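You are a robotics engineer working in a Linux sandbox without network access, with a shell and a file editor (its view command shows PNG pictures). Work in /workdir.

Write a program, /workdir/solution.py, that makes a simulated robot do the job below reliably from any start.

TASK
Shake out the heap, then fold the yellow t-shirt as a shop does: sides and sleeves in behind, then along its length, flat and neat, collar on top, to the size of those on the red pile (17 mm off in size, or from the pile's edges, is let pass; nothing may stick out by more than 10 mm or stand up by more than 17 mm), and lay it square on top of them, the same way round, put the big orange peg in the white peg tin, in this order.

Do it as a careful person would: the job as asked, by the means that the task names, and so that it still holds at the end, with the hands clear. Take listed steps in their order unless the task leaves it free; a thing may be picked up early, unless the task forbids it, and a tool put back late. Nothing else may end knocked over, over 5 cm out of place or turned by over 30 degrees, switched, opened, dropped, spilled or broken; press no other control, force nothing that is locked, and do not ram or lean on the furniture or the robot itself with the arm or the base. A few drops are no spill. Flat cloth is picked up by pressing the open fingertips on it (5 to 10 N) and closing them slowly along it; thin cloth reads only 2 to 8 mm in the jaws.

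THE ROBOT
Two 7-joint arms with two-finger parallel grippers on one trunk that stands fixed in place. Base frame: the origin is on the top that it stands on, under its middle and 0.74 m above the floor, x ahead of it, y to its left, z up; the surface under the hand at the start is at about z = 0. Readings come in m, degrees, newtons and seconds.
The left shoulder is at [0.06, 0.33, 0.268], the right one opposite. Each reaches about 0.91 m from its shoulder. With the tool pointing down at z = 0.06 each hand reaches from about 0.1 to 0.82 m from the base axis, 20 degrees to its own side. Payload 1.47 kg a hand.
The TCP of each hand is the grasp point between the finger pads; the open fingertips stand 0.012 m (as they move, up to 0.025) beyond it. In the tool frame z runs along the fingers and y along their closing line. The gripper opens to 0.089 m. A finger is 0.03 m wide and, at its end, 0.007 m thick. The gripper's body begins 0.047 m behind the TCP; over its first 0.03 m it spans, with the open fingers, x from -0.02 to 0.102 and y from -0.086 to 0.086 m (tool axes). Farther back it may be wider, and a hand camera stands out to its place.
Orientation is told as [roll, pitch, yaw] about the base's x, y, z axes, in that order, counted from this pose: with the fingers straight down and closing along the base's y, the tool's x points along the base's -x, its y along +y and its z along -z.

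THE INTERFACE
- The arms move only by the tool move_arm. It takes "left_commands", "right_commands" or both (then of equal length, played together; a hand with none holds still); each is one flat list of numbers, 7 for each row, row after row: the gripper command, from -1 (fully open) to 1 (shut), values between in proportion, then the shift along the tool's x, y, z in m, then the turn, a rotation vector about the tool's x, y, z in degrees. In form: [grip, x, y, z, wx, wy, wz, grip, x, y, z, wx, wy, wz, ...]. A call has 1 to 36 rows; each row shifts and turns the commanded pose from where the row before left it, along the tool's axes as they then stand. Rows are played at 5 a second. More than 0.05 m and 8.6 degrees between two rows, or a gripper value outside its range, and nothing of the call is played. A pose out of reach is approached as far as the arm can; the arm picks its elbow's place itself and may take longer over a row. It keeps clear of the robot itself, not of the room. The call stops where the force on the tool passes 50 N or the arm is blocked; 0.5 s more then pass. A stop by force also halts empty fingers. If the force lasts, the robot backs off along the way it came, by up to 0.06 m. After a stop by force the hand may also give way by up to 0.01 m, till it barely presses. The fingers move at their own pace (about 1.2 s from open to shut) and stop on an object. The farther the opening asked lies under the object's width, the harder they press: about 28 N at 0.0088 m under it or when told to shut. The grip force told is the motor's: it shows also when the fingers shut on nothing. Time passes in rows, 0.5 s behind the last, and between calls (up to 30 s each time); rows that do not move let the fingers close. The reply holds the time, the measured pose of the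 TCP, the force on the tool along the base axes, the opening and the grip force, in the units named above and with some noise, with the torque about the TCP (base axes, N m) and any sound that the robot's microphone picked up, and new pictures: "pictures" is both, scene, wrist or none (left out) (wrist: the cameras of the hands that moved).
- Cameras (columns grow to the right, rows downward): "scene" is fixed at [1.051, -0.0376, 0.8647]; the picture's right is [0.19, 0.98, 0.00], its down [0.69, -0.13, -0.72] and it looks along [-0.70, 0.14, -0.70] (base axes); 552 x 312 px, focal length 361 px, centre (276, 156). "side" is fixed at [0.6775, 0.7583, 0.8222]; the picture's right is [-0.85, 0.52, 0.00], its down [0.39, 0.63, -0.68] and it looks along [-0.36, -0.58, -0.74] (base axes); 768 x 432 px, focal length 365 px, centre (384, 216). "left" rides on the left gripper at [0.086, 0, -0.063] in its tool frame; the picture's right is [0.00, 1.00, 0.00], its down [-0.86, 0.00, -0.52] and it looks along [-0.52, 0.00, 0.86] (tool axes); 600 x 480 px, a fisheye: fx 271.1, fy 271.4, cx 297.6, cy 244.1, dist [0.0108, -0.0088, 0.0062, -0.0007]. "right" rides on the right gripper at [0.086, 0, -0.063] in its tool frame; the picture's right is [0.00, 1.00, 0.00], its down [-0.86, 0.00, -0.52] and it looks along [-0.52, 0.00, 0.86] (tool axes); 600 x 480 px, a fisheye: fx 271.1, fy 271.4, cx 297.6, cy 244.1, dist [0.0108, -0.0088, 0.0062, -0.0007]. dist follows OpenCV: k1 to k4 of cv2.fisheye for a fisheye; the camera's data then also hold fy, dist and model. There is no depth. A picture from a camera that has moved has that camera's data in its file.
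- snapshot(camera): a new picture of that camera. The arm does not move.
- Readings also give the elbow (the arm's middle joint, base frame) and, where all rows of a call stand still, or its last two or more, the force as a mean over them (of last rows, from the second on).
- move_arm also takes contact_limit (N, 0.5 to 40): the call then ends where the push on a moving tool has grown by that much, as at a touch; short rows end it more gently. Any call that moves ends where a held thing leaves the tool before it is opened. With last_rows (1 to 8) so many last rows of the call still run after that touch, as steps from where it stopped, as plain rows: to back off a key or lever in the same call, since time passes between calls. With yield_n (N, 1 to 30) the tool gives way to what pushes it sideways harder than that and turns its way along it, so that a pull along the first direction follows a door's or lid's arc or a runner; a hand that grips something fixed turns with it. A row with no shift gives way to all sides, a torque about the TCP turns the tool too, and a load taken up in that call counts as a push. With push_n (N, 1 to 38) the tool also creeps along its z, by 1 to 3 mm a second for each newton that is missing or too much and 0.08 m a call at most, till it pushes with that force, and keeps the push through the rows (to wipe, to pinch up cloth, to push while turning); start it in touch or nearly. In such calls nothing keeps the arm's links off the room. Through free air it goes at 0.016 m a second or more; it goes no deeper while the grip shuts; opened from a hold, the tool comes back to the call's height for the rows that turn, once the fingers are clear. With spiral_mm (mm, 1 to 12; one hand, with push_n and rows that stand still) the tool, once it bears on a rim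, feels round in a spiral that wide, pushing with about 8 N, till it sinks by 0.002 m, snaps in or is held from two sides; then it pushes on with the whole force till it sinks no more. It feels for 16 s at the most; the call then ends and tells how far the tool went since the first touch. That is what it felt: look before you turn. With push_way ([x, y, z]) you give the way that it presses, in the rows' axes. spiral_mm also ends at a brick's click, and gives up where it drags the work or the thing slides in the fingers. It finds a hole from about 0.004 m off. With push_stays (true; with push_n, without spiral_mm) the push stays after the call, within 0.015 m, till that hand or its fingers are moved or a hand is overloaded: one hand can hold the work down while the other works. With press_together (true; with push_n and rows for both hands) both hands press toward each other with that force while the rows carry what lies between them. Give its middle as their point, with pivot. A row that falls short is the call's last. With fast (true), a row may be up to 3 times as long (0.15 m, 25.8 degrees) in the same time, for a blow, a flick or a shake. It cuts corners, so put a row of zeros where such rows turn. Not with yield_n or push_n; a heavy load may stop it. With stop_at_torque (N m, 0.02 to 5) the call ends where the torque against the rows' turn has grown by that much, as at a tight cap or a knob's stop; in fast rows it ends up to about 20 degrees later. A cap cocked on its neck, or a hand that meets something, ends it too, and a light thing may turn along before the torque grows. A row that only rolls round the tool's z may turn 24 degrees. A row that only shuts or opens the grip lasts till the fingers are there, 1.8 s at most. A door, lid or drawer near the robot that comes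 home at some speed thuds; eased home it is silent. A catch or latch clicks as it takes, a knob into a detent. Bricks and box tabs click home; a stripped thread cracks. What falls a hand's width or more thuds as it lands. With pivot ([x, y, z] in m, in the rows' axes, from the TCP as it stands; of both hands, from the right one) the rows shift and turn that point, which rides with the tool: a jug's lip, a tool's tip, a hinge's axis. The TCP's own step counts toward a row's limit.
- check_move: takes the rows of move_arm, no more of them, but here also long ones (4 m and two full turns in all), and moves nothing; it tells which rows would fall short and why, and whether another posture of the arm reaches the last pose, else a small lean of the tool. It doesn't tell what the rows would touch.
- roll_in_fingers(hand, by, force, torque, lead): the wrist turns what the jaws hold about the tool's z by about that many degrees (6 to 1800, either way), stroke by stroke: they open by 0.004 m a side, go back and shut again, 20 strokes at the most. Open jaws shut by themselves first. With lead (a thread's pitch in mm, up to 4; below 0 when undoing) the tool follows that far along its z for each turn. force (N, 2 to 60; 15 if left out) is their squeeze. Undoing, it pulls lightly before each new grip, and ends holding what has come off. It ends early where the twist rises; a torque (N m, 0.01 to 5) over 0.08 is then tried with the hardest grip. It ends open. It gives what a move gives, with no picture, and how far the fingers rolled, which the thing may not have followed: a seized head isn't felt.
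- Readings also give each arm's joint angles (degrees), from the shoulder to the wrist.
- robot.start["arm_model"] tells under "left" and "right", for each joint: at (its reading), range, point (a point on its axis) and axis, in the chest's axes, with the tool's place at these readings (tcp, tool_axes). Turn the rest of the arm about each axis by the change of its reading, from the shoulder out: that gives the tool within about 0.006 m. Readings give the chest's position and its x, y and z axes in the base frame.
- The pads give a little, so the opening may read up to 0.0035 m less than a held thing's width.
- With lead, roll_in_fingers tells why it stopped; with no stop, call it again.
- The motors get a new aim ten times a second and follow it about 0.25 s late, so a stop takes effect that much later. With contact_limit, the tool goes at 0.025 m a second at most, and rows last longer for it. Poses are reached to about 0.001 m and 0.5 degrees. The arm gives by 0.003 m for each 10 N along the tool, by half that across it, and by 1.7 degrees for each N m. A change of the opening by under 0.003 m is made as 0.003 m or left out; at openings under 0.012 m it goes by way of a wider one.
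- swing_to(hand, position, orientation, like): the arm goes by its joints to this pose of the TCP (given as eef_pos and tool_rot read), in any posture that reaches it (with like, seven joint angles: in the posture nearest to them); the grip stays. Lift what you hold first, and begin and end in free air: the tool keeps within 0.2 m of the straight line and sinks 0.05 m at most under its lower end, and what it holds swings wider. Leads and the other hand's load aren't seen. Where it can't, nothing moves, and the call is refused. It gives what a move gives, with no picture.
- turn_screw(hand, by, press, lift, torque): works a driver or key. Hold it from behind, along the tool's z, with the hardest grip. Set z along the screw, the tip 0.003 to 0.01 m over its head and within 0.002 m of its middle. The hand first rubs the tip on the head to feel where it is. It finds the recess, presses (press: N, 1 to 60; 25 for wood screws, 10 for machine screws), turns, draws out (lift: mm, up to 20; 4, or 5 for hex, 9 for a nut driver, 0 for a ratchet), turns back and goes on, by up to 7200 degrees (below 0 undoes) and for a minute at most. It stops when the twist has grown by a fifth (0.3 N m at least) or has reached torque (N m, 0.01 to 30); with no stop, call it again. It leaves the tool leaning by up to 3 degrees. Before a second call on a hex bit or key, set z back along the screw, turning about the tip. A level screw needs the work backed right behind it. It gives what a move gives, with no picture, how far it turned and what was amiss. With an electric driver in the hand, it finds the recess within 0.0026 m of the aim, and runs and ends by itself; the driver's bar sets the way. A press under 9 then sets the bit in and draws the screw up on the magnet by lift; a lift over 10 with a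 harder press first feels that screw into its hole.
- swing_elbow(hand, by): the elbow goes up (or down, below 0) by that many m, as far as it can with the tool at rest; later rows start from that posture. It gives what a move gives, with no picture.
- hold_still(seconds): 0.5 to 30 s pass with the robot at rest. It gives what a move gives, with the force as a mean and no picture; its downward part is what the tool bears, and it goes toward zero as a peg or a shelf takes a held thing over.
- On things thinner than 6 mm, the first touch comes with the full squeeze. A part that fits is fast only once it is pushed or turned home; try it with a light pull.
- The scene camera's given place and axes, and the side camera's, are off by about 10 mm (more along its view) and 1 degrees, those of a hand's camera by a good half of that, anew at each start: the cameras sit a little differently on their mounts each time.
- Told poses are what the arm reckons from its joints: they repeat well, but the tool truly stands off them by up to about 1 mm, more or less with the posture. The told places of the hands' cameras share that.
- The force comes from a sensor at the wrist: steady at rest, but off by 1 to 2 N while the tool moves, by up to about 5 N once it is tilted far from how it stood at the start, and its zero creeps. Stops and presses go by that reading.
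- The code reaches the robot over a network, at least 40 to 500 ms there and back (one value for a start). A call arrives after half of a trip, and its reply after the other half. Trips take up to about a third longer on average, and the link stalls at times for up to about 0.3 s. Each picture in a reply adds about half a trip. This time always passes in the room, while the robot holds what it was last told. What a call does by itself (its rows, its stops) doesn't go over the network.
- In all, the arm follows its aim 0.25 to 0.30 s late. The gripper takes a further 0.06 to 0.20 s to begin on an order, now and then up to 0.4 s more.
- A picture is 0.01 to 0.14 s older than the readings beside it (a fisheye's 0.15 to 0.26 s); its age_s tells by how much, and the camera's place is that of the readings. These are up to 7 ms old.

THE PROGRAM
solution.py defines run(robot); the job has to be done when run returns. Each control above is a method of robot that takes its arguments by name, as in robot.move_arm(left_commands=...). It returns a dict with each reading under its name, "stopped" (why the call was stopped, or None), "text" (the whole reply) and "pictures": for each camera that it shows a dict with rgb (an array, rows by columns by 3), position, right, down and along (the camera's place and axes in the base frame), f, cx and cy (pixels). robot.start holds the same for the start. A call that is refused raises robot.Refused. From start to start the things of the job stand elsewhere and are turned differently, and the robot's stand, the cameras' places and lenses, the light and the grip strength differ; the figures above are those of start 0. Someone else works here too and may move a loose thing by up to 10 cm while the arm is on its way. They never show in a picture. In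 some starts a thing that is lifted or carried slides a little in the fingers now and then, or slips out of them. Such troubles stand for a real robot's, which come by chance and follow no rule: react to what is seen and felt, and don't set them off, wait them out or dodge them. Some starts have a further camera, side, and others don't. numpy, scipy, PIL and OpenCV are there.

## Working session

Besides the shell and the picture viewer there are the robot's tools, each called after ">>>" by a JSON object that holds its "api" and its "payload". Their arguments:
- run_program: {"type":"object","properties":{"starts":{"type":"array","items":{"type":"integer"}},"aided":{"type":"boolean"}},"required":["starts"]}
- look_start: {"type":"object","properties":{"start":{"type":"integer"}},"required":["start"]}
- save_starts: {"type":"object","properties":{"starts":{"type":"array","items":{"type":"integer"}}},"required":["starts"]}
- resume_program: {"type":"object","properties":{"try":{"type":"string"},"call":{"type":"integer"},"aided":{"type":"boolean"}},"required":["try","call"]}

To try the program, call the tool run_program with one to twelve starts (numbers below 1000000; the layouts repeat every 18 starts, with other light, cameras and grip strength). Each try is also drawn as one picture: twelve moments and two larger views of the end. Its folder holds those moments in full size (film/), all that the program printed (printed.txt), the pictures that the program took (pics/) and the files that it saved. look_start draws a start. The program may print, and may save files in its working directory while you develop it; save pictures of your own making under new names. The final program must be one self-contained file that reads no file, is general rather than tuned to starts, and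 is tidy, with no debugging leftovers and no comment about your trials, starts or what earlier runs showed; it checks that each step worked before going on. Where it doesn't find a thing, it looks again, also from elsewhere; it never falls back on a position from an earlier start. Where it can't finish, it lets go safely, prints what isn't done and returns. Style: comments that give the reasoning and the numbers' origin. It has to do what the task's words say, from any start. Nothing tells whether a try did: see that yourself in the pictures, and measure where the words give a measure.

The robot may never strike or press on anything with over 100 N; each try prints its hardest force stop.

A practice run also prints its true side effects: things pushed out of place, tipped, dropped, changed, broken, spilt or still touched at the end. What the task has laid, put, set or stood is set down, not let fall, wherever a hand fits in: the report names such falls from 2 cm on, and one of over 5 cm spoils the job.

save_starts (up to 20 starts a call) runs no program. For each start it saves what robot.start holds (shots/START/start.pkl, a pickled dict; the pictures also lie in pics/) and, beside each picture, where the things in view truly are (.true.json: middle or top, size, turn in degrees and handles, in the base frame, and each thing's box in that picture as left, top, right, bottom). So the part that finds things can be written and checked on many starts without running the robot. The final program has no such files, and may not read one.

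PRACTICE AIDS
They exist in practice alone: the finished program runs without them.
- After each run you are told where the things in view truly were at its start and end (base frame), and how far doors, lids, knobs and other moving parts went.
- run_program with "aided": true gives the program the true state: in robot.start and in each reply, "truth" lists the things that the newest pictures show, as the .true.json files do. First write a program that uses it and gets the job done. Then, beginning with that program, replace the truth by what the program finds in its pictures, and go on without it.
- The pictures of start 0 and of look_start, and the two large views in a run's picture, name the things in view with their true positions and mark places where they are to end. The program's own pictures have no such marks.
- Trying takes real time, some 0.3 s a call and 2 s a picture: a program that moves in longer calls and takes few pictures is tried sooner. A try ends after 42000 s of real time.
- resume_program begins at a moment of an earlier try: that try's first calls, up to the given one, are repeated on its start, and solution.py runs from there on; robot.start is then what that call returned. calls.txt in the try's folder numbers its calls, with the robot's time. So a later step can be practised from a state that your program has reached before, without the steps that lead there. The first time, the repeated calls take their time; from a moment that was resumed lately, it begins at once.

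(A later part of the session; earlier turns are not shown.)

```bash
cd /workdir; cat src/p2_vision.py
```

```text
# ---------------------------------------------------------------------------------------------------------
# Seeing. Pictures are redrawn as maps of a level plane. What lies at that height is at the same place in all
# of them and what stands above it is not, so the part that all maps agree on is a thing's outline there.
# ---------------------------------------------------------------------------------------------------------

CAMERA_AT = np.array([0.086, 0.0, -0.063])  # the hand camera's place and axes in the tool frame
CAMERA_AXES = np.array([[0, 1, 0], [-0.856, 0, -0.517], [-0.517, 0, 0.856]]).T


class Grid:
    """A map of the table around a centre, with +x up and +y to the left."""

    def __init__(self, centre, half, cell):
        self.cell, self.corner = cell, np.asarray(centre[:2], float) + half
        self.shape = tuple(int(2 * h / cell) for h in np.broadcast_to(half, 2))

    def points(self, z):
        rows, columns = np.indices(self.shape, dtype=np.float32)
        x, y = self.corner[0] - self.cell * rows, self.corner[1] - self.cell * columns
        return np.stack([x, y, 0 * x + z], axis=-1).astype(np.float32)

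    def places(self, pixels):
        return flat(self.corner - self.cell * np.asarray(pixels, float)[..., ::-1])

    def pixels(self, places):
        return ((self.corner - places[..., :2]) / self.cell)[..., ::-1]


class View:
    """A hand camera's picture; `mount` is the shift and the turn by which the camera sits off its told place."""

    def __init__(self, picture, opening, mount):
        self.picture, self.opening = picture, opening
        told = np.array([picture["right"], picture["down"], picture["along"]], float).T
        self.at = np.array(picture["position"], float) + told @ mount[:3]
        self.axes = told @ Rotation.from_rotvec(mount[3:]).as_matrix()
        # Usable is the lens's circle above the gripper's body, less the two fingers and their links.
        self.clear = np.zeros(picture["rgb"].shape[:2], np.uint8)
        cv2.circle(self.clear, (int(picture["cx"]), int(picture["cy"])), 285, 1, -1)
        self.clear[405:] = 0
        end = TIP + 0.006 - tip_rise(opening)
        finger = ((-0.008, end), (0.014, end), (-0.008, -0.035), (0.04, -0.035), (0.06, -0.06))
        for side in SIDES:
            box = np.array([(x, side * (opening / 2 + y), z) for x in (-0.022, 0.022) for y, z in finger])
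            shape = self.lens((box - CAMERA_AT) @ CAMERA_AXES).astype(np.int32)
            cv2.fillConvexPoly(self.clear, cv2.convexHull(shape), 0)

    def lens(self, rays):
        """OpenCV's fisheye model; rays more than 80 degrees off the axis go outside the picture."""
        picture, k = self.picture, self.picture["dist"]
        radius = np.hypot(rays[..., 0], rays[..., 1]) + 1e-9
        angle = np.arctan2(radius, rays[..., 2])
        bent = angle * np.polyval([k[3], k[2], k[1], k[0], 1], angle ** 2)
        scale = np.where(angle < 1.4, bent, 10) / radius
        return np.stack([picture["cx"] + picture["f"] * rays[..., 0] * scale,
                         picture["cy"] + picture["fy"] * rays[..., 1] * scale], axis=-1).astype(np.float32)

    def pixels(self, places):
        return self.lens((places - self.at.astype(np.float32)) @ self.axes.astype(np.float32))

    def onto(self, grid, z):
        """The map of the plane at height z, and where it is seen no flatter than about 25 degrees."""
        places = grid.points(z)
        pixels = self.pixels(places)
        seen = cv2.remap(self.clear, pixels, None, cv2.INTER_NEAREST) > 0
        seen &= np.linalg.norm(places - self.at.astype(np.float32), axis=-1) < 2.3 * (self.at[2] - z)
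        return cv2.remap(self.picture["rgb"], pixels, None, cv2.INTER_LINEAR), seen


def hsv(rgb):
    """Hue in degrees, saturation and value from 0 to 1, after the picture's grain is smoothed away."""
    return cv2.split(cv2.cvtColor(cv2.GaussianBlur(rgb, (0, 0), 0.7).astype(np.float32) / 255, cv2.COLOR_RGB2HSV))


# The hues' limits lie between neighbours: pile 0 to 11, peg 12 to 30, shirt 37 to 49, table 87 to 159.
def yellow(hue, saturation, value):
    """Sunlight bleaches the shirt and clips its red. Glare on the planks is paler and greener; their shade, olive."""
    least = np.interp(value, [0.45, 0.8, 1.0], [0.45, 0.17, 0.12]) + np.interp(hue, [48, 64], [0, 0.07])
    return (hue > 33) & (hue < np.where(value > 0.95, 64, 56)) & (value > 0.18) & (saturation > least)


def green(hue, saturation, _):
    return (hue > 70) & (hue < 170) & (saturation > 0.04)


def red(hue, saturation, value):
    return ((hue < 15) | (hue > 335)) & (saturation > 0.3) & (value > 0.18)


def orange(hue, saturation, value):
    return (hue > 8) & (hue < 33) & (saturation > np.interp(value, [0.7, 0.95], [0.38, 0.22])) & (value > 0.18)


def inside_of_tin(hue, saturation, _):
    """White, grey in its own shade, and brown to orange once the peg is in it."""
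    return (saturation < 0.12) | ((saturation < 0.33) & (hue < 80)) | (hue < 36)


def neither_shirt_nor_table(hue, saturation, value):
    return ((hue < 28) | (hue > 172)) & (saturation > 0.4) & (value > 0.18)


def morph(mask, operation, radius):
    kernel = cv2.getStructuringElement(cv2.MORPH_ELLIPSE, (2 * radius + 1, 2 * radius + 1))
    return cv2.morphologyEx(mask.astype(np.uint8), operation, kernel) > 0


def agreement(views, grid, z, colour):
    """For each cell, the share of the views that show it in this colour, among those that see it."""
    votes, voters = np.zeros(grid.shape), np.zeros(grid.shape)
    for view in views:
        rgb, seen = view.onto(grid, z)
        votes += colour(*hsv(rgb)) & seen
        voters += seen
    return votes / np.maximum(voters, 1)


def camera_mount(views, centre):
    """How a camera sits on its mount: the correction at which the table's grain matches in all its views.

    The told place is some 5 mm and 0.5 degrees off, which would cost up to 10 mm on the table. This is a
    Gauss-Newton fit from coarse to fine, on maps freed of shading, held near the told place by a weak prior.
    """
    grid = Grid(centre, np.array([0.30, 0.36]), 0.002)
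    prior = 20 * np.diag([0.006 ** -2] * 3 + [0.01 ** -2] * 3)
    mount = np.zeros(6)
    for blur, stride in ((4, 3), (4, 3), (2.5, 2), (1.5, 2), (1, 1)):
        maps = []
        for view in (View(told.picture, told.opening, mount) for told in views):
            rgb, seen = view.onto(grid, 0.0)
            seen &= morph(morph(green(*hsv(rgb)), cv2.MORPH_CLOSE, 3), cv2.MORPH_ERODE, 3)
            weight = seen.astype(np.float32)

            def smooth(image, sigma):
                return (cv2.GaussianBlur(image * weight, (0, 0), sigma)
                        / (cv2.GaussianBlur(weight, (0, 0), sigma) + 1e-6))

            grain = np.log(rgb[..., 1].astype(np.float32) + 12)
            grain = smooth(grain, blur) - smooth(grain, 2.5 * blur)
            grain /= np.sqrt(smooth(grain ** 2, 5 * blur) + 1e-4)
            some = np.s_[::stride, ::stride]
            dx, dy = (-slope[some] / grid.cell for slope in np.gradient(grain))
            rays = grid.points(0.0)[some] - view.at
            normal = np.stack([dx, dy, -(dx * rays[..., 0] + dy * rays[..., 1]) / rays[..., 2]], axis=-1)
            effect = np.concatenate([normal @ view.axes, np.cross(rays, normal) @ view.axes], axis=-1)
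            maps.append((grain[some], morph(seen, cv2.MORPH_ERODE, int(blur) + 1)[some], effect))
        pairs = [(a, b, a[1] & b[1]) for i, a in enumerate(maps) for b in maps[:i]]
        effects = np.concatenate([a[2][both] - b[2][both] for a, b, both in pairs])
        errors = np.concatenate([a[0][both] - b[0][both] for a, b, both in pairs])
        weighted = effects.T / (1 + (errors / 0.8) ** 2)
        mount = mount + np.linalg.solve(weighted @ effects + prior, 1.5 * weighted @ errors - prior @ mount)
    return mount


def polyline(corners, spacing):
    """Evenly spaced points along the straight pieces between the corners."""
    corners = np.asarray(corners, float)
    length = np.r_[0, np.cumsum(np.linalg.norm(np.diff(corners, axis=0), axis=1))]
    steps = np.linspace(0, length[-1], max(2, round(length[-1] / spacing) + 1))
    return np.column_stack([np.interp(steps, length, values) for values in corners.T])


class Outline:
    """The edge of a patch on a map, as points 2 mm apart that run anticlockwise."""

    SPACING = 0.002

    def __init__(self, contour, grid):
        points = grid.places(contour[:, 0])
        points = ndimage.gaussian_filter1d(points, 1.5, axis=0, mode="wrap")
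        points = polyline(np.vstack([points, points[:1]]), self.SPACING)[:-1]
        slices = np.cross(points, np.roll(points, -1, axis=0))[:, 2] / 2
        self.centre = slices @ (points + np.roll(points, -1, axis=0)) / 3 / slices.sum()
        self.area = abs(slices.sum())
        self.points = points if slices.sum() > 0 else points[::-1]
        self.normals = unit(np.cross(np.roll(self.points, -3, axis=0) - np.roll(self.points, 3, axis=0), UP))
        self.tree = cKDTree(self.points)

    def distance(self, places):
        return self.tree.query(places)[0]

    def nearest(self, places):
        return self.points[self.tree.query(places)[1]]

    def stretch(self, start, end):
        """The straight line along the points from one index to another, and how far they lie off it on average."""
        points = np.roll(self.points, -start, axis=0)[:(end - start) % len(self.points)]
        line = Frame(points.mean(axis=0), points[len(points) // 2:].mean(axis=0) - points.mean(axis=0))
        return line, np.abs(line.measures(points)[0]).mean()

    def corners(self, leg=0.03):
        """The outward corners as (place, inward direction, turn), judged over legs of this length."""
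        k = round(leg / self.SPACING)
        before = unit(self.points - np.roll(self.points, k, axis=0))
        after = unit(np.roll(self.points, -k, axis=0) - self.points)
        turn = wrap(azimuth(after) - azimuth(before))
        peaks = (turn > 45) & (turn == ndimage.maximum_filter1d(turn, 2 * k + 1, mode="wrap"))
        return [(self.points[i], unit(after[i] - before[i]), turn[i]) for i in np.flatnonzero(peaks)]

    def farthest_corner(self, way):
        """The corner that lies farthest along `way`; a right angle counts for 2 cm more than a blunt one."""
        corners = self.corners() or [(p, unit(self.centre - p), 45) for p in self.points]
        return max(corners, key=lambda corner: corner[0] @ way + 0.02 * min(corner[2], 90) / 45)[:2]

    def box(self):
        """The smallest rectangle round it, as its centre, its long axis, its length and its width."""
        corners = flat(cv2.boxPoints(cv2.minAreaRect(self.points[:, :2].astype(np.float32))))
        short, long = sorted([corners[1] - corners[0], corners[2] - corners[1]], key=np.linalg.norm)
        return corners.mean(axis=0), unit(long), np.linalg.norm(long), np.linalg.norm(short)

    def fit(self, model, frame):
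        """Slides a frame till the model's (u, v) points lie on the outline; returns it and their misses."""
        for _ in range(15):
            places = frame.place(*model.T)
            miss, nearest = self.tree.query(places)
            normals, pivot = self.normals[nearest], places.mean(axis=0)
            effects = np.column_stack([normals[:, :2], np.cross(places - pivot, normals)[:, 2]])
            weighted = effects.T / (1 + (miss / 0.005) ** 2)
            errors = np.sum((self.points[nearest] - places) * normals, axis=1)
            change = np.linalg.solve(weighted @ effects + np.diag([0.1, 0.1, 0.001]), weighted @ errors)
            turn = Rotation.from_rotvec(UP * change[2])
            frame = Frame(pivot + turn.apply(frame.origin - pivot) + flat(change), turn.apply(frame.down))
        return frame, self.distance(frame.place(*model.T))


def outlines(mask, grid, least_area):
    """The patches of a mask, largest first."""
    contours, _ = cv2.findContours(mask.astype(np.uint8), cv2.RETR_EXTERNAL, cv2.CHAIN_APPROX_NONE)
    found = [Outline(c, grid) for c in contours if cv2.contourArea(c) * grid.cell ** 2 > least_area]
    return sorted(found, key=lambda outline: -outline.area)


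class Frame:
    """A shirt's own measures: v runs from the collar's points down its length, u across it."""

    def __init__(self, origin, down):
        self.origin, self.down = flat(origin), unit(flat(down))
        self.across = np.cross(UP, self.down)

    def place(self, u, v):
        return self.origin + np.multiply.outer(u, self.across) + np.multiply.outer(v, self.down)

    def measures(self, places):
        return (places - self.origin) @ self.across, (places - self.origin) @ self.down


class Table:
    """The top's outline: the hull of the green planks, which also spans their sunlit and covered parts."""

    def __init__(self, views):
        grid = Grid([0.4, 0.0], np.array([0.55, 1.1]), 0.004)
        planks = morph(agreement(views, grid, 0.0, green) > 0.6, cv2.MORPH_CLOSE, 3)
        found = outlines(morph(planks, cv2.MORPH_OPEN, 2), grid, 0.2)
        if not found:
            raise Setback("the table is not in sight")
        self.corners = flat(cv2.boxPoints(cv2.minAreaRect(found[0].points[:, :2].astype(np.float32))))
        self.far_edge = np.sort(self.corners[:, 0])[2]

    def patches(self, views, grid, z, colour, least_area, share=0.85, beyond=0.0):
        """The outlines of one colour at height z, leaving out the floor and the wood past the table's edge."""
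        top = np.zeros(grid.shape, np.uint8)
        corners = self.corners + np.sign(self.corners - self.corners.mean(axis=0)) * beyond
        cv2.fillConvexPoly(top, grid.pixels(corners).round().astype(np.int32), 1)
        mask = (agreement(views, grid, z, colour) > share) & (top > 0)
        return outlines(morph(morph(mask, cv2.MORPH_CLOSE, 2), cv2.MORPH_OPEN, 2), grid, least_area)


# The t-shirt as it lies flat: its length, the width of its hem, and its top edge from shoulder to shoulder.
SHIRT_LENGTH, HEM_WIDTH = 0.42, 0.318
SHOULDERS = polyline([(-0.135, 0.047), (-0.051, 0), (-0.028, 0.011), (0, 0.014),
                      (0.028, 0.011), (0.051, 0), (0.135, 0.047)], 0.005)
PILE_RIM = 0.007  # a finger meets the pile this far outside the outline that shows from above
PILE_TOP = 0.042  # two folded shirts of 21 mm
TIN_RADIUS, TIN_HEIGHT = 0.045, 0.06
PEG_LENGTH, PEG_HEIGHT = 0.068, 0.016


def find_hem(outline):
    """The hem's corners, left one first, and the way up the shirt; None if no edge passes for the hem.

    No other edge of the shirt is a third of a metre long with a straight side square to it at both ends. The
    sides are judged over 0.12 m, and the 24 mm next to a corner are left out, as it may be tucked under.
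    """
    corners = [outline.tree.query(corner[0])[1] for corner in outline.corners()]
    skip, side = round(0.024 / outline.SPACING), round(0.12 / outline.SPACING)
    for a, b in itertools.permutations(corners, 2):
        if not 0.75 < (b - a) % len(outline.points) * outline.SPACING / HEM_WIDTH < 1.25:
            continue
        (first, hem, second), misses = zip(*(outline.stretch(*ends) for ends in (
            (a - side, a - skip), (a + skip, b - skip), (b + skip, b + side))))
        inward = unit(second.down - first.down)
        # The shirt is always laid across the lane, so only a hem within 28 degrees of that counts.
        if (max(misses) > 0.006 or angle_between(-first.down, second.down) > 20
                or angle_between(hem.across, inward) > 16 or abs(inward[0]) < 0.88):
            continue
        ends = [line.place(0, -hem.measures(line.origin)[0] / (line.down @ hem.across)) for line in (first, second)]
        if 0.85 < np.linalg.norm(ends[0] - ends[1]) / HEM_WIDTH < 1.12:
            return np.array(sorted(ends, key=lambda end: -end[1])), inward
    return None


def find_flat_shirt(outline, hem):
    """The shirt's frame if it lies flat: collar and shoulders whole, square to the sides and at full length."""
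    corners, inward = hem
    middle = corners.mean(axis=0)
    along = Frame(middle, np.sum(corners - outline.nearest(corners + 0.15 * inward), axis=0))
    u, v = along.measures(outline.points)
    top, miss = outline.fit(SHOULDERS, Frame(along.place(0, v[np.abs(u) < 0.08].min()), along.down))
    shirt = Frame(top.origin, middle - top.origin)
    skew = max(angle_between(way, shirt.down) for way in (top.down, along.down))
    whole = abs(np.linalg.norm(middle - top.origin) / SHIRT_LENGTH - 1) < 0.09
    return shirt if whole and skew < 7 and miss.mean() < 0.005 and miss.max() < 0.02 else None


def shows_front(views, shirt):
    """Whether the front's deep neckline, a thin dark seam 0.12 m wide and 0.07 m deep, is on top.

    The best fitting arc is scored in units of the cloth's own mottle: the front gives about 2, the back 1.
    """
    t = np.linspace(-0.85, 0.85, 60)
    arcs = np.array([shirt.place(shift + 0.06 * t, depth - (depth - 0.012) * np.abs(t) ** power)
                     for shift in np.linspace(-0.008, 0.008, 9) for depth in np.linspace(0.06, 0.078, 13)
                     for power in (1.5, 2, 2.5)]) + UP * 0.004
    across = np.cross(UP, unit(np.gradient(arcs, axis=1)))
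    scores = []
    for view in views:
        light = cv2.GaussianBlur(np.log(view.picture["rgb"].sum(axis=-1, dtype=np.float32) + 30), (0, 0), 0.6)
        left, seam, right = (cv2.remap(light, view.pixels(arcs + step * across), None, cv2.INTER_LINEAR)
                             for step in (-0.003, 0, 0.003))
        dark = (left + right) / 2 - seam
        scores.append(np.clip(dark / (np.median(np.abs(dark)) + 1e-4), -3, 3).mean(axis=1).max())
    return np.mean(scores) > 1.6


class Packet:
    """A folded shirt: its frame with the origin amid the collar end, its size and its middle."""

    def __init__(self, outline, down=None, rim=0.0):
        centre, axis, length, _ = outline.box()
        if down is None:
            collar = SHOULDERS[np.abs(SHOULDERS[:, 0]) < 0.075]
            down = min((axis, -axis), key=lambda way: outline.fit(
                collar, Frame(centre - way * length / 2, way))[1].mean())
        if abs(axis @ down) < 0.7:
            axis = np.cross(axis, UP)
        frame = Frame(centre, axis * np.sign(axis @ down))
        # The two long sides give a finer direction than the box, which any one bump tilts.
        for _ in range(2):
            u, v = frame.measures(outline.points)
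            sides = [(side * u > 0.04) & (np.abs(v - 0.01) < 0.07) for side in SIDES]
            if min(side.sum() for side in sides) < 5:
                raise Setback("what should be a folded shirt has no straight sides")
            slope, middle = np.mean([np.polyfit(v[side], u[side], 1) for side in sides], axis=0)
            frame = Frame(frame.place(middle, 0), frame.down + slope * frame.across)
        u, v = frame.measures(outline.points)
        half, end = np.median(np.abs(u[sides[0] | sides[1]])), np.median(v[(v > 0) & (np.abs(u) < 0.07)])
        self.outline, self.frame = outline, Frame(frame.place(0, v.min() - rim), frame.down)
        self.width, self.length = 2 * (half + rim), end - v.min() + 2 * rim
        self.pose = Frame(self.frame.place(0, self.length / 2), frame.down)
        self.sticks_out = max(np.abs(u).max() - half, v.max() - end)
        # The outline shows about 2 mm more than the cloth's extremes, which are thin.
        self.extent = np.array([np.ptp(u), np.ptp(v)]) - 0.002

    def size_miss(self, other):
        return np.abs(np.array([(self.width, self.length), self.extent]) - (other.width, other.length)).max()

    def beyond(self, places):
        """How far these places lie outside its rectangle."""
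        u, v = self.pose.measures(places)
        return np.maximum(np.abs(u) - self.width / 2, np.abs(v) - self.length / 2)

    def edge_miss(self, other):
        """How far at worst its edges lie from the other's: at one of its four corners, or anywhere outward."""
        across, along = np.array([-0.5, 0.5, -0.5, 0.5]), np.array([0, 0, 1, 1])
        u, v = other.frame.measures(self.frame.place(across * self.width, along * self.length))
        return max(np.abs([u - across * other.width, v - along * other.length]).max(),
                   other.beyond(self.outline.points).max())


def find_tin(views, grid, table):
    """The tin's middle, where a pale disc ends in a bright rim at the tin's height; None if there is none."""
    reach = int((TIN_RADIUS + 0.012) / grid.cell)
    radius = np.hypot(*np.mgrid[-reach:reach + 1, -reach:reach + 1]) * grid.cell - TIN_RADIUS

    def mean_over(image, low, high):
        ring = ((radius > low) & (radius <= high)).astype(np.float32)
        return cv2.filter2D(image.astype(np.float32), -1, ring / ring.sum())

    rim, voters = np.zeros(grid.shape), np.zeros(grid.shape)
    for view in views:
        rgb, seen = view.onto(grid, TIN_HEIGHT)
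        # White differs most from the green planks in red.
        brightness = np.log(rgb[..., 0] + 20.0)
        whole = mean_over(seen, -1, 0.006) > 0.97
        rim += whole * (mean_over(brightness, -0.004, 0) - mean_over(brightness, 0.001, 0.006))
        voters += whole
    disc = mean_over(agreement(views, grid, TIN_HEIGHT, inside_of_tin), -1, -0.002)
    # The arms' own feet, which are white and round too, stand behind x = 0.15.
    points = grid.points(0.0)
    on_table = ((points[..., :2] > table.corners.min(axis=0)[:2] + 0.03)
                & (points[..., :2] < table.corners.max(axis=0)[:2] - 0.03)).all(axis=-1) & (points[..., 0] > 0.17)
    score = rim / np.maximum(voters, 1) * (disc > 0.6) * on_table
    best = np.unravel_index(score.argmax(), grid.shape)
    return grid.places(best[::-1]) if score[best] > 0.15 else None


def find_peg(views, grid, table):
    """The peg's middle and long axis; None if nothing orange has its size. The floor behind the robot is orange too."""
    for outline in table.patches(views, grid, PEG_HEIGHT * 0.75, orange, 0.0003, share=0.6, beyond=-0.008):
        centre, axis, length, width = outline.box()
        if abs(length - PEG_LENGTH) < 0.02 and 0.009 < width < 0.034 and centre[0] > 0.03:
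            return centre, axis
    return None


def holds_peg(views, tin):
    """Whether the tin's floor shows the peg's strong orange; empty, it is no more than a dull brown."""
    grid = Grid(tin, 0.034, 0.001)
    share = agreement(views, grid, PEG_HEIGHT, lambda hue, saturation, _: (hue < 36) & (saturation > 0.6))
    return share[np.linalg.norm(grid.points(0.0) - tin, axis=-1) < 0.034].mean() > 0.1
```

```bash
cd /workdir; sed -n 1,330p src/p3_job.py
```

```text
# ---------------------------------------------------------------------------------------------------------
# The job.
# ---------------------------------------------------------------------------------------------------------

LEFTWARD = np.array([0.0, 1.0, 0.0])
PAIR = column(SIDES) * LEFTWARD  # from a point midway between the hands to the left one and to the right one
SLEEVE_DRAG = 0.10
SLEEVE_ENDS = (0.012, 0.02)
COLLAR_PINCH = (0.075, 0.033)
END_LEAN = 15
CARRY_PINCH = (0.064, 0.028)
CARRY_LEAN = 15
CARRY_HEIGHTS = (0.0005, 0.008)
NARROWER = 0.016
TAPER = 0.015
ROUNDS = 16
SQUARE_GAP = 0.035
FOLDING_TRIES = 4
LATE = 1500
SIDE_HEIGHTS = (-0.001, 0.0015)
COLLAR_HEIGHTS = (0.0005, 0.003)
# The task's tolerances, less 2 mm for what the cameras may be off.
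SIZE_LEEWAY, STICKING_LEEWAY = 0.015, 0.010


class Job:
    def __init__(self, robot):
        self.arms = Arms(robot)
        self.mount = {hand: np.zeros(6) for hand in BOTH}
        self.table = None
        self.lane = 0.0  # the y of the free strip of table on which the shirt is worked
        self.roomy_side = 1
        self.last_seen = {}
        self.views = []  # the newest pair of views
        self.touched = self.fetched = self.stacked = False
        self.pile = None  # as last measured
        self.pile_home = None  # where it belongs
        self.last_try = False
        self.flaws = []

    def attempt(self, step, tries):
        """Runs a step till it comes off; returns whether it did."""
        for left in reversed(range(tries)):
            try:
                step()
                return True
            except Setback as setback:
                print(f"{'Trying again' if left else 'Giving up'}, since {setback}.")
                self.let_go()
        return False

    # ----- looking -----

    def look(self, move):
        """Plays a move and takes a picture with each of its hands; two still rows let the pictures catch up."""
        pictures = move.wait(2).play(pictures="wrist", rows_a_call=30)["pictures"]
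        return [View(pictures.get(hand) or self.arms.call("snapshot", camera=hand)["pictures"][hand],
                     self.arms.opening(hand), self.mount[hand]) for hand in move.hands]

    def survey(self):
        """Turns both cameras round above the table, to calibrate them and to see where things are."""
        # Yaw, lean toward the camera's side, and place of the left hand; the right one mirrors it.
        tour = ((140, 10, (0.36, 0.28, 0.275)), (90, 20, (0.36, 0.29, 0.275)), (0, 20, (0.33, 0.28, 0.275)),
                (-80, 10, (0.36, 0.28, 0.215)), (45, 15, (0.41, 0.20, 0.18)))
        views = []
        for yaw, lean, place in tour:
            places, yaws = np.array(place) * [[1, 1, 1], [1, -1, 1]], SIDES * yaw
            if not views:
                for k in (1, 0):
                    self.arms.swing(BOTH[k], places[k], yaws[k], lean * heading(yaws[k]))
            views.append(self.look(self.arms.move(*BOTH).to(places, yaws, lean * heading(yaws), OPEN)))
        self.take_stock(views)

    def take_stock(self, pairs):
        views = []
        for hand, own in zip(BOTH, zip(*pairs)):
            self.mount[hand] = camera_mount(own, [0.38, 0.22 * SIDE[hand]])
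            views += [View(view.picture, view.opening, self.mount[hand]) for view in own]
        self.table = Table(views)
        grid = Grid([0.4, 0.0], np.array([0.4, 0.9]), 0.002)
        for name, colour, z in (("shirt", yellow, 0.02), ("pile", red, PILE_TOP)):
            for outline in self.table.patches(views, grid, z, colour, 0.008, share=0.6)[:1]:
                self.last_seen[name] = outline.centre
        peg, tin = find_peg(views, grid, self.table), find_tin(views, grid, self.table)
        others = [o.points for o in self.table.patches(views, grid, 0.02, neither_shirt_nor_table, 0.002, 0.7, -0.01)]
        if peg is not None:
            self.last_seen["peg"] = peg[0]
            others.append(peg[0] + 0.02 * PAIR)
        if tin is not None:
            self.last_seen["tin"] = tin
            others.append(tin + TIN_RADIUS * PAIR)
        # The shirt and a finger beside its sleeve need 0.26 m to either side. Both hands reach best in the
        # middle, so the lane keeps near it.
        taken = np.concatenate(others + [self.table.corners])
        taken = taken[(taken[:, 0] > 0.1)][:, 1]
        lanes = np.linspace(-0.165, 0.165, 67)
        room = np.abs(taken - lanes[:, None]).min(axis=1)
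        self.lane = lanes[np.argmax(np.minimum(room, 0.26) - 0.1 * np.abs(lanes))]
        self.roomy_side = -1 if min(taken - self.lane, key=abs) > 0 else 1

    def part(self):
        """Takes hands that are close together, or crossed, straight back toward their own sides."""
        move = self.arms.move(*BOTH)
        apart = move.tip[0, 1] - move.tip[1, 1]
        if apart < 0.15:
            move.by((0.2 - apart) / 2 * PAIR + UP * 0.03, lean=0 * UP).play()

    def alone(self, hand, room=0.33):
        """A move for one hand, after the other has gone out of the way."""
        self.part()
        other = BOTH[hand == "left"]
        side = SIDE[other]
        aside = np.array([0.36, side * max(side * self.lane + room, 0.3), 0.26])
        move = self.arms.move(other)
        if np.linalg.norm(move.tip - aside) > 0.03:
            move.to(aside, 90 * side, 0 * UP, OPEN).play()
        return self.arms.move(hand)

    def views_of(self, spot):
        """Two views from above a spot: by both hands over the lane, else one after the other by the nearer hand."""
        spot = np.array([np.clip(spot[0], 0.24, self.table.far_edge - 0.17), spot[1], 0.26])
        if abs(spot[1] - self.lane) < 0.13 and not self.holding():
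            self.part()
            self.views = self.look(self.arms.move(*BOTH).to(spot + 0.11 * PAIR, 90 * SIDES, 0 * UP, OPEN))
        else:
            hand = (self.holding() or [BOTH[int(spot[1] < self.lane)]])[0]
            gap = None if self.holding() else OPEN
            outward = SIDE[hand] * LEFTWARD
            move = self.alone(hand)
            # The camera looks 31 degrees inward from the fingers, so this lean has it look nearly straight down.
            self.views = (self.look(move.to(spot - 0.02 * outward, 90 * SIDE[hand], 22 * outward, gap))
                          + self.look(move.to(spot - 0.09 * outward + [0.03, 0, -0.04], lean=30 * outward)))
        for hand in BOTH:
            self.arms.raise_elbow(hand)
        return self.views

    def search(self, name, find):
        """Finds a thing where it was last seen, or else anywhere on the table, and measures it from right above.

        `find` takes the views and a map round their spot, and gives the thing's place and its measures, or None.
        """
        sweep = [np.array([x, self.lane + y, 0.0]) for y in (0.0, -0.25, -0.45, 0.25, 0.45) for x in (0.3, 0.5)]
        for spot in [self.last_seen.get(name, sweep[0])] + sweep:
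            for _ in range(3):
                found = find(self.views_of(spot), Grid(spot, np.array([0.36, 0.42]), 0.0015))
                if found is None:
                    break
                self.last_seen[name] = found[0]
                if np.linalg.norm(flat(found[0] - spot)) < 0.13:
                    return found[1]
                spot = found[0]
        raise Setback(f"the {name} is not in sight")

    def find_patch(self, name, colour, z):
        def find(views, grid):
            found = self.table.patches(views, grid, z, colour, 0.008, beyond=-0.004 if name == "shirt" else 0.01)
            return (found[0].centre, found[0]) if found else None
        return self.search(name, find)

    def find_shirt(self, z=0.004):
        return self.find_patch("shirt", yellow, z)

    # ----- handling -----

    def yaw_for(self, hand, place, closing, liked):
        """A yaw at which the fingers close about along `closing`, with the camera short of the table's far edge."""
        exact = wrap(azimuth(closing) + 90, 180) + np.array([-180, 0, 180])
        yaws = within_turn(hand, place, exact)
        too_far = (place[0] + 0.12 * heading(yaws)[:, 0] > self.table.far_edge) & (abs(place[1] - self.lane) > 0.24)
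        return yaws[np.argmin(np.abs(yaws - exact) + 0.1 * np.abs(yaws - liked) + 100 * too_far)]

    def take(self, move, edges, inward, liked, rows_a_call=ROWS_A_CALL, **options):
        """Pinches the edges and lifts them a little; a hand that comes up empty tries once more, farther in."""
        edges, inward = np.broadcast_arrays(np.atleast_2d(edges), inward)
        inward, leans = map(np.array, zip(*map(stance, move.hands, edges, inward)))
        if np.linalg.norm(edges[0] - edges[-1]) < 0.2:
            # Side by side the hands have to lean alike, or their wrists would meet.
            most = np.linalg.norm(leans, axis=1).argmax()
            inward[:], leans[:] = inward[most], leans[most]
        yaws = [self.yaw_for(*one) for one in zip(move.hands, edges, inward, np.resize(liked, len(edges)))]
        move.pinch(edges, inward, yaws, leans, **options).by(UP * 0.006).play(rows_a_call=rows_a_call)
        for k, hand in enumerate(move.hands):
            if hand not in self.holding():
                again = self.arms.move(hand).pinch(edges[k] + 0.008 * inward[k], inward[k], yaws[k], leans[k], **options)
                again.by(UP * 0.006).play(rows_a_call=rows_a_call)
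        move.restart()
        return move.check_hold()

    def holding(self):
        gap = self.arms.gap
        return [hand for hand in BOTH if gap[hand] < 0.02 and self.arms.opening(hand) > 1.3 * gap[hand] + 0.001]

    def let_go(self):
        """Sets down what is held, opens and lifts the hands; whatever part of that fails, the rest is still done."""
        with contextlib.suppress(Setback):
            if self.holding():
                move = self.arms.move(*self.holding())
                if move.tip[:, 2].max() > 0.03:
                    move.to(np.maximum(move.tip, [-1, -1, 0.09]))
                    move.by(flat(np.array([0.42, self.lane, 0]) - move.tip.mean(axis=0)))
                    move.to(flat(move.tip) + UP * 0.07, lean=0 * UP).play(rows_a_call=5)
                    move.to(flat(move.tip) + UP * 0.003).play(rows_a_call=1, contact_limit=4)
        with contextlib.suppress(Setback):
            move = self.arms.move(*BOTH)
            move.by(UP * 0.006, gap=[max(self.arms.gap[hand], 0.035) for hand in BOTH]).wait(2).play()
        for hands in (BOTH, BOTH[:1], BOTH[1:]):
            with contextlib.suppress(Setback):
                move = self.arms.move(*hands)
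                if move.tip[:, 2].min() < 0.14:
                    move.to(np.maximum(move.tip, [-1, -1, 0.15])).play()

    def insist(self, good, flaw):
        """A flaw in the work has it begun anew; on the last try the work goes on, and the flaw is told at the end."""
        if not good and not self.last_try:
            raise Setback(flaw)
        if not good:
            self.flaws.append(flaw)

    # ----- shaking out -----

    def pull_taut(self, move, x, z, most):
        """Lifts what both hands hold and parts them till it pulls; returns half of the span that just holds it."""
        half = np.linalg.norm(move.tip[0] - move.tip[1]) / 2
        middle = np.array([x, self.lane, z])
        if half < most - 0.012:
            move.to(middle + (half - 0.003) * PAIR).play()
            move.to(middle + most * PAIR, step=0.005).play(contact_limit=2)
            # The stop comes a quarter of a second late, which is 6 mm for each hand.
            half = np.linalg.norm(move.check_hold().tip[0] - move.tip[1]) / 2 - 0.006
        move.to(middle + half * PAIR)
        return half

    def shake(self, outline, way):
        """Lifts the shirt by one corner, shakes it, and lays it across the lane with its lowest part at the left."""
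        corner, inward = outline.farthest_corner(heading(way))
        move = self.take(self.alone("left", room=0.52), corner, inward, 0, rows_a_call=7, inside=0.035, above=0.15)
        self.touched = True
        start = self.lane + 0.2
        move.by([-0.03, 0, 0.24]).to([0.42, self.lane + 0.08, 0.53], 0, 0 * UP).play(rows_a_call=5)
        for _ in range(2):
            move.by([0, -0.04, -0.07], step=0.09).wait().by([0, 0.04, 0.07], step=0.09).wait().play(fast=True)
        move.check_hold().to([0.41, start, 0.52]).wait(2).to([0.41, start - 0.03, 0.42])
        move.to([0.40, start - 0.25, 0.195]).to([0.39, start - 0.41, 0.012])
        self.last_seen["shirt"] = np.array([0.4, self.lane, 0])
        move.release(-LEFTWARD).play(rows_a_call=8)

    def lay_by_ends(self, outline, left, right):
        """Stretches the shirt between two corners and drags it onto the table, so the rest trails behind them."""
        ends = [outline.farthest_corner(heading(angle)) for angle in (left, right)]
        if ends[0][0][1] - ends[1][0][1] < 0.2:
            raise Setback("the shirt's ends lie too close together")
        move = self.take(self.arms.move(*BOTH), *map(np.array, zip(*ends)), 0, inside=0.03)
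        self.last_seen["shirt"] = np.array([0.4, self.lane, 0])
        move.by(UP * 0.03).to(flat(move.tip) + UP * 0.15, 0, 0 * UP)
        half = self.pull_taut(move, 0.48, 0.34, 0.23)
        far = min(0.64, self.table.far_edge + 0.01)
        # The lowest edge hangs 0.31 m down. It has to land while it travels, or it rolls under.
        for x, z in ((far, 0.335), (far - 0.07, 0.28), (0.33, 0.07), (0.27, 0.025)):
            move.to(np.array([x, self.lane, z]) + half * PAIR)
        move.wait().release(PAIR).play()

    def lay_by_hem(self, outline, corners, inward):
        """Hangs the shirt by its hem, so that the collar falls open, and lays it down with the collar nearest."""
        edges = outline.nearest(corners - 0.021 * column(SIDES) * unit(corners[0] - corners[1]))
        move = self.take(self.arms.move(*BOTH), edges, inward, 90 * SIDES, inside=0.026)
        hang = SHIRT_LENGTH - 0.02
        collar = min(0.625, self.table.far_edge - 0.012) - SHIRT_LENGTH
        self.last_seen["shirt"] = np.array([collar + 0.2, self.lane, 0])
        half = np.linalg.norm(edges[0] - edges[1]) / 2
        move.to(np.array([0.40, self.lane, 0.19]) + half * PAIR, 90 * SIDES, 0 * UP)
        half = self.pull_taut(move, 0.28, hang + 0.04, HEM_WIDTH / 2 - 0.005)
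        # Touching down 3 cm too near has the whole shirt dragged by that much, which draws it smooth.
        move.to(np.array([collar - 0.035, self.lane, hang + 0.04]) + half * PAIR).wait(2)
        for x, z in ((collar - 0.025, hang), (collar + hang - 0.075, 0.04)):
            move.to(np.array([x, self.lane, z]) + half * PAIR)
        move.to(np.array([collar + hang, self.lane, 0.006]) + half * PAIR, step=0.03)
        move.wait().release(heading(0)).play()

    def spread(self):
        """Shakes the shirt out till it lies flat on its front, collar nearest; returns its frame and outline.

        Hung by any corner, its lowest point is a sleeve's tip or a corner of the hem. Two such points are
        stretched out, which brings the other sleeve to light; laid by both sleeves it shows its hem.
        """
        # The heap is taken from its far right, where the post behind it is out of the way.
        way, lays, by_hem = -110 if self.touched else -72, None, 0
        for _ in range(ROUNDS):
            try:
                outline = self.find_shirt()
                hem = lays and find_hem(outline)
                shirt = hem and find_flat_shirt(outline, hem)
                depth, breadth = np.ptp(outline.points[:, :2], axis=0)
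                if shirt and by_hem and abs(azimuth(shirt.down)) < 20:
                    if not shows_front(self.views, shirt):
                        return shirt, outline
                    # Taken by the left sleeve and laid toward the right, it comes to lie on its other face.
                    way, lays = 110, None
                if lays is not None and hem and by_hem < 3:
                    by_hem += 1
                    self.lay_by_hem(outline, *hem)
                elif lays == 0 and breadth > 0.38:
                    lays = 1
                    self.lay_by_ends(outline, 75, -90)
                elif lays in (1, 2) and depth > 0.17:
                    # It lies spread between a sleeve and the hem; the other sleeve is the far corner at the left.
                    lays += 1
                    self.lay_by_ends(outline, 40, -110)
                else:
                    # Short as it is after a shake, it was still held in folds; its lowest part is a better hold.
                    self.shake(outline, 90 if lays == 0 else way)
                    way, lays, by_hem = -110, 0, 0
            except Setback as setback:
                print(f"Shaking again, since {setback}.")
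                self.let_go()
                way, lays = way - 25, None
        raise Setback("the shirt would not lie flat")

    def find_flat(self):
        outline = self.find_shirt()
        hem = find_hem(outline)
        shirt = hem and find_flat_shirt(outline, hem)
        if not shirt:
            raise Setback("the shirt no longer lies flat")
        return shirt, outline

    def sleeve(self, shirt, outline, side):
        u, v = shirt.measures(outline.points)
        return outline.points[np.argmax(np.where((v > 0.09) & (v < 0.17), side * u - 0.2 * v, -1))]
```

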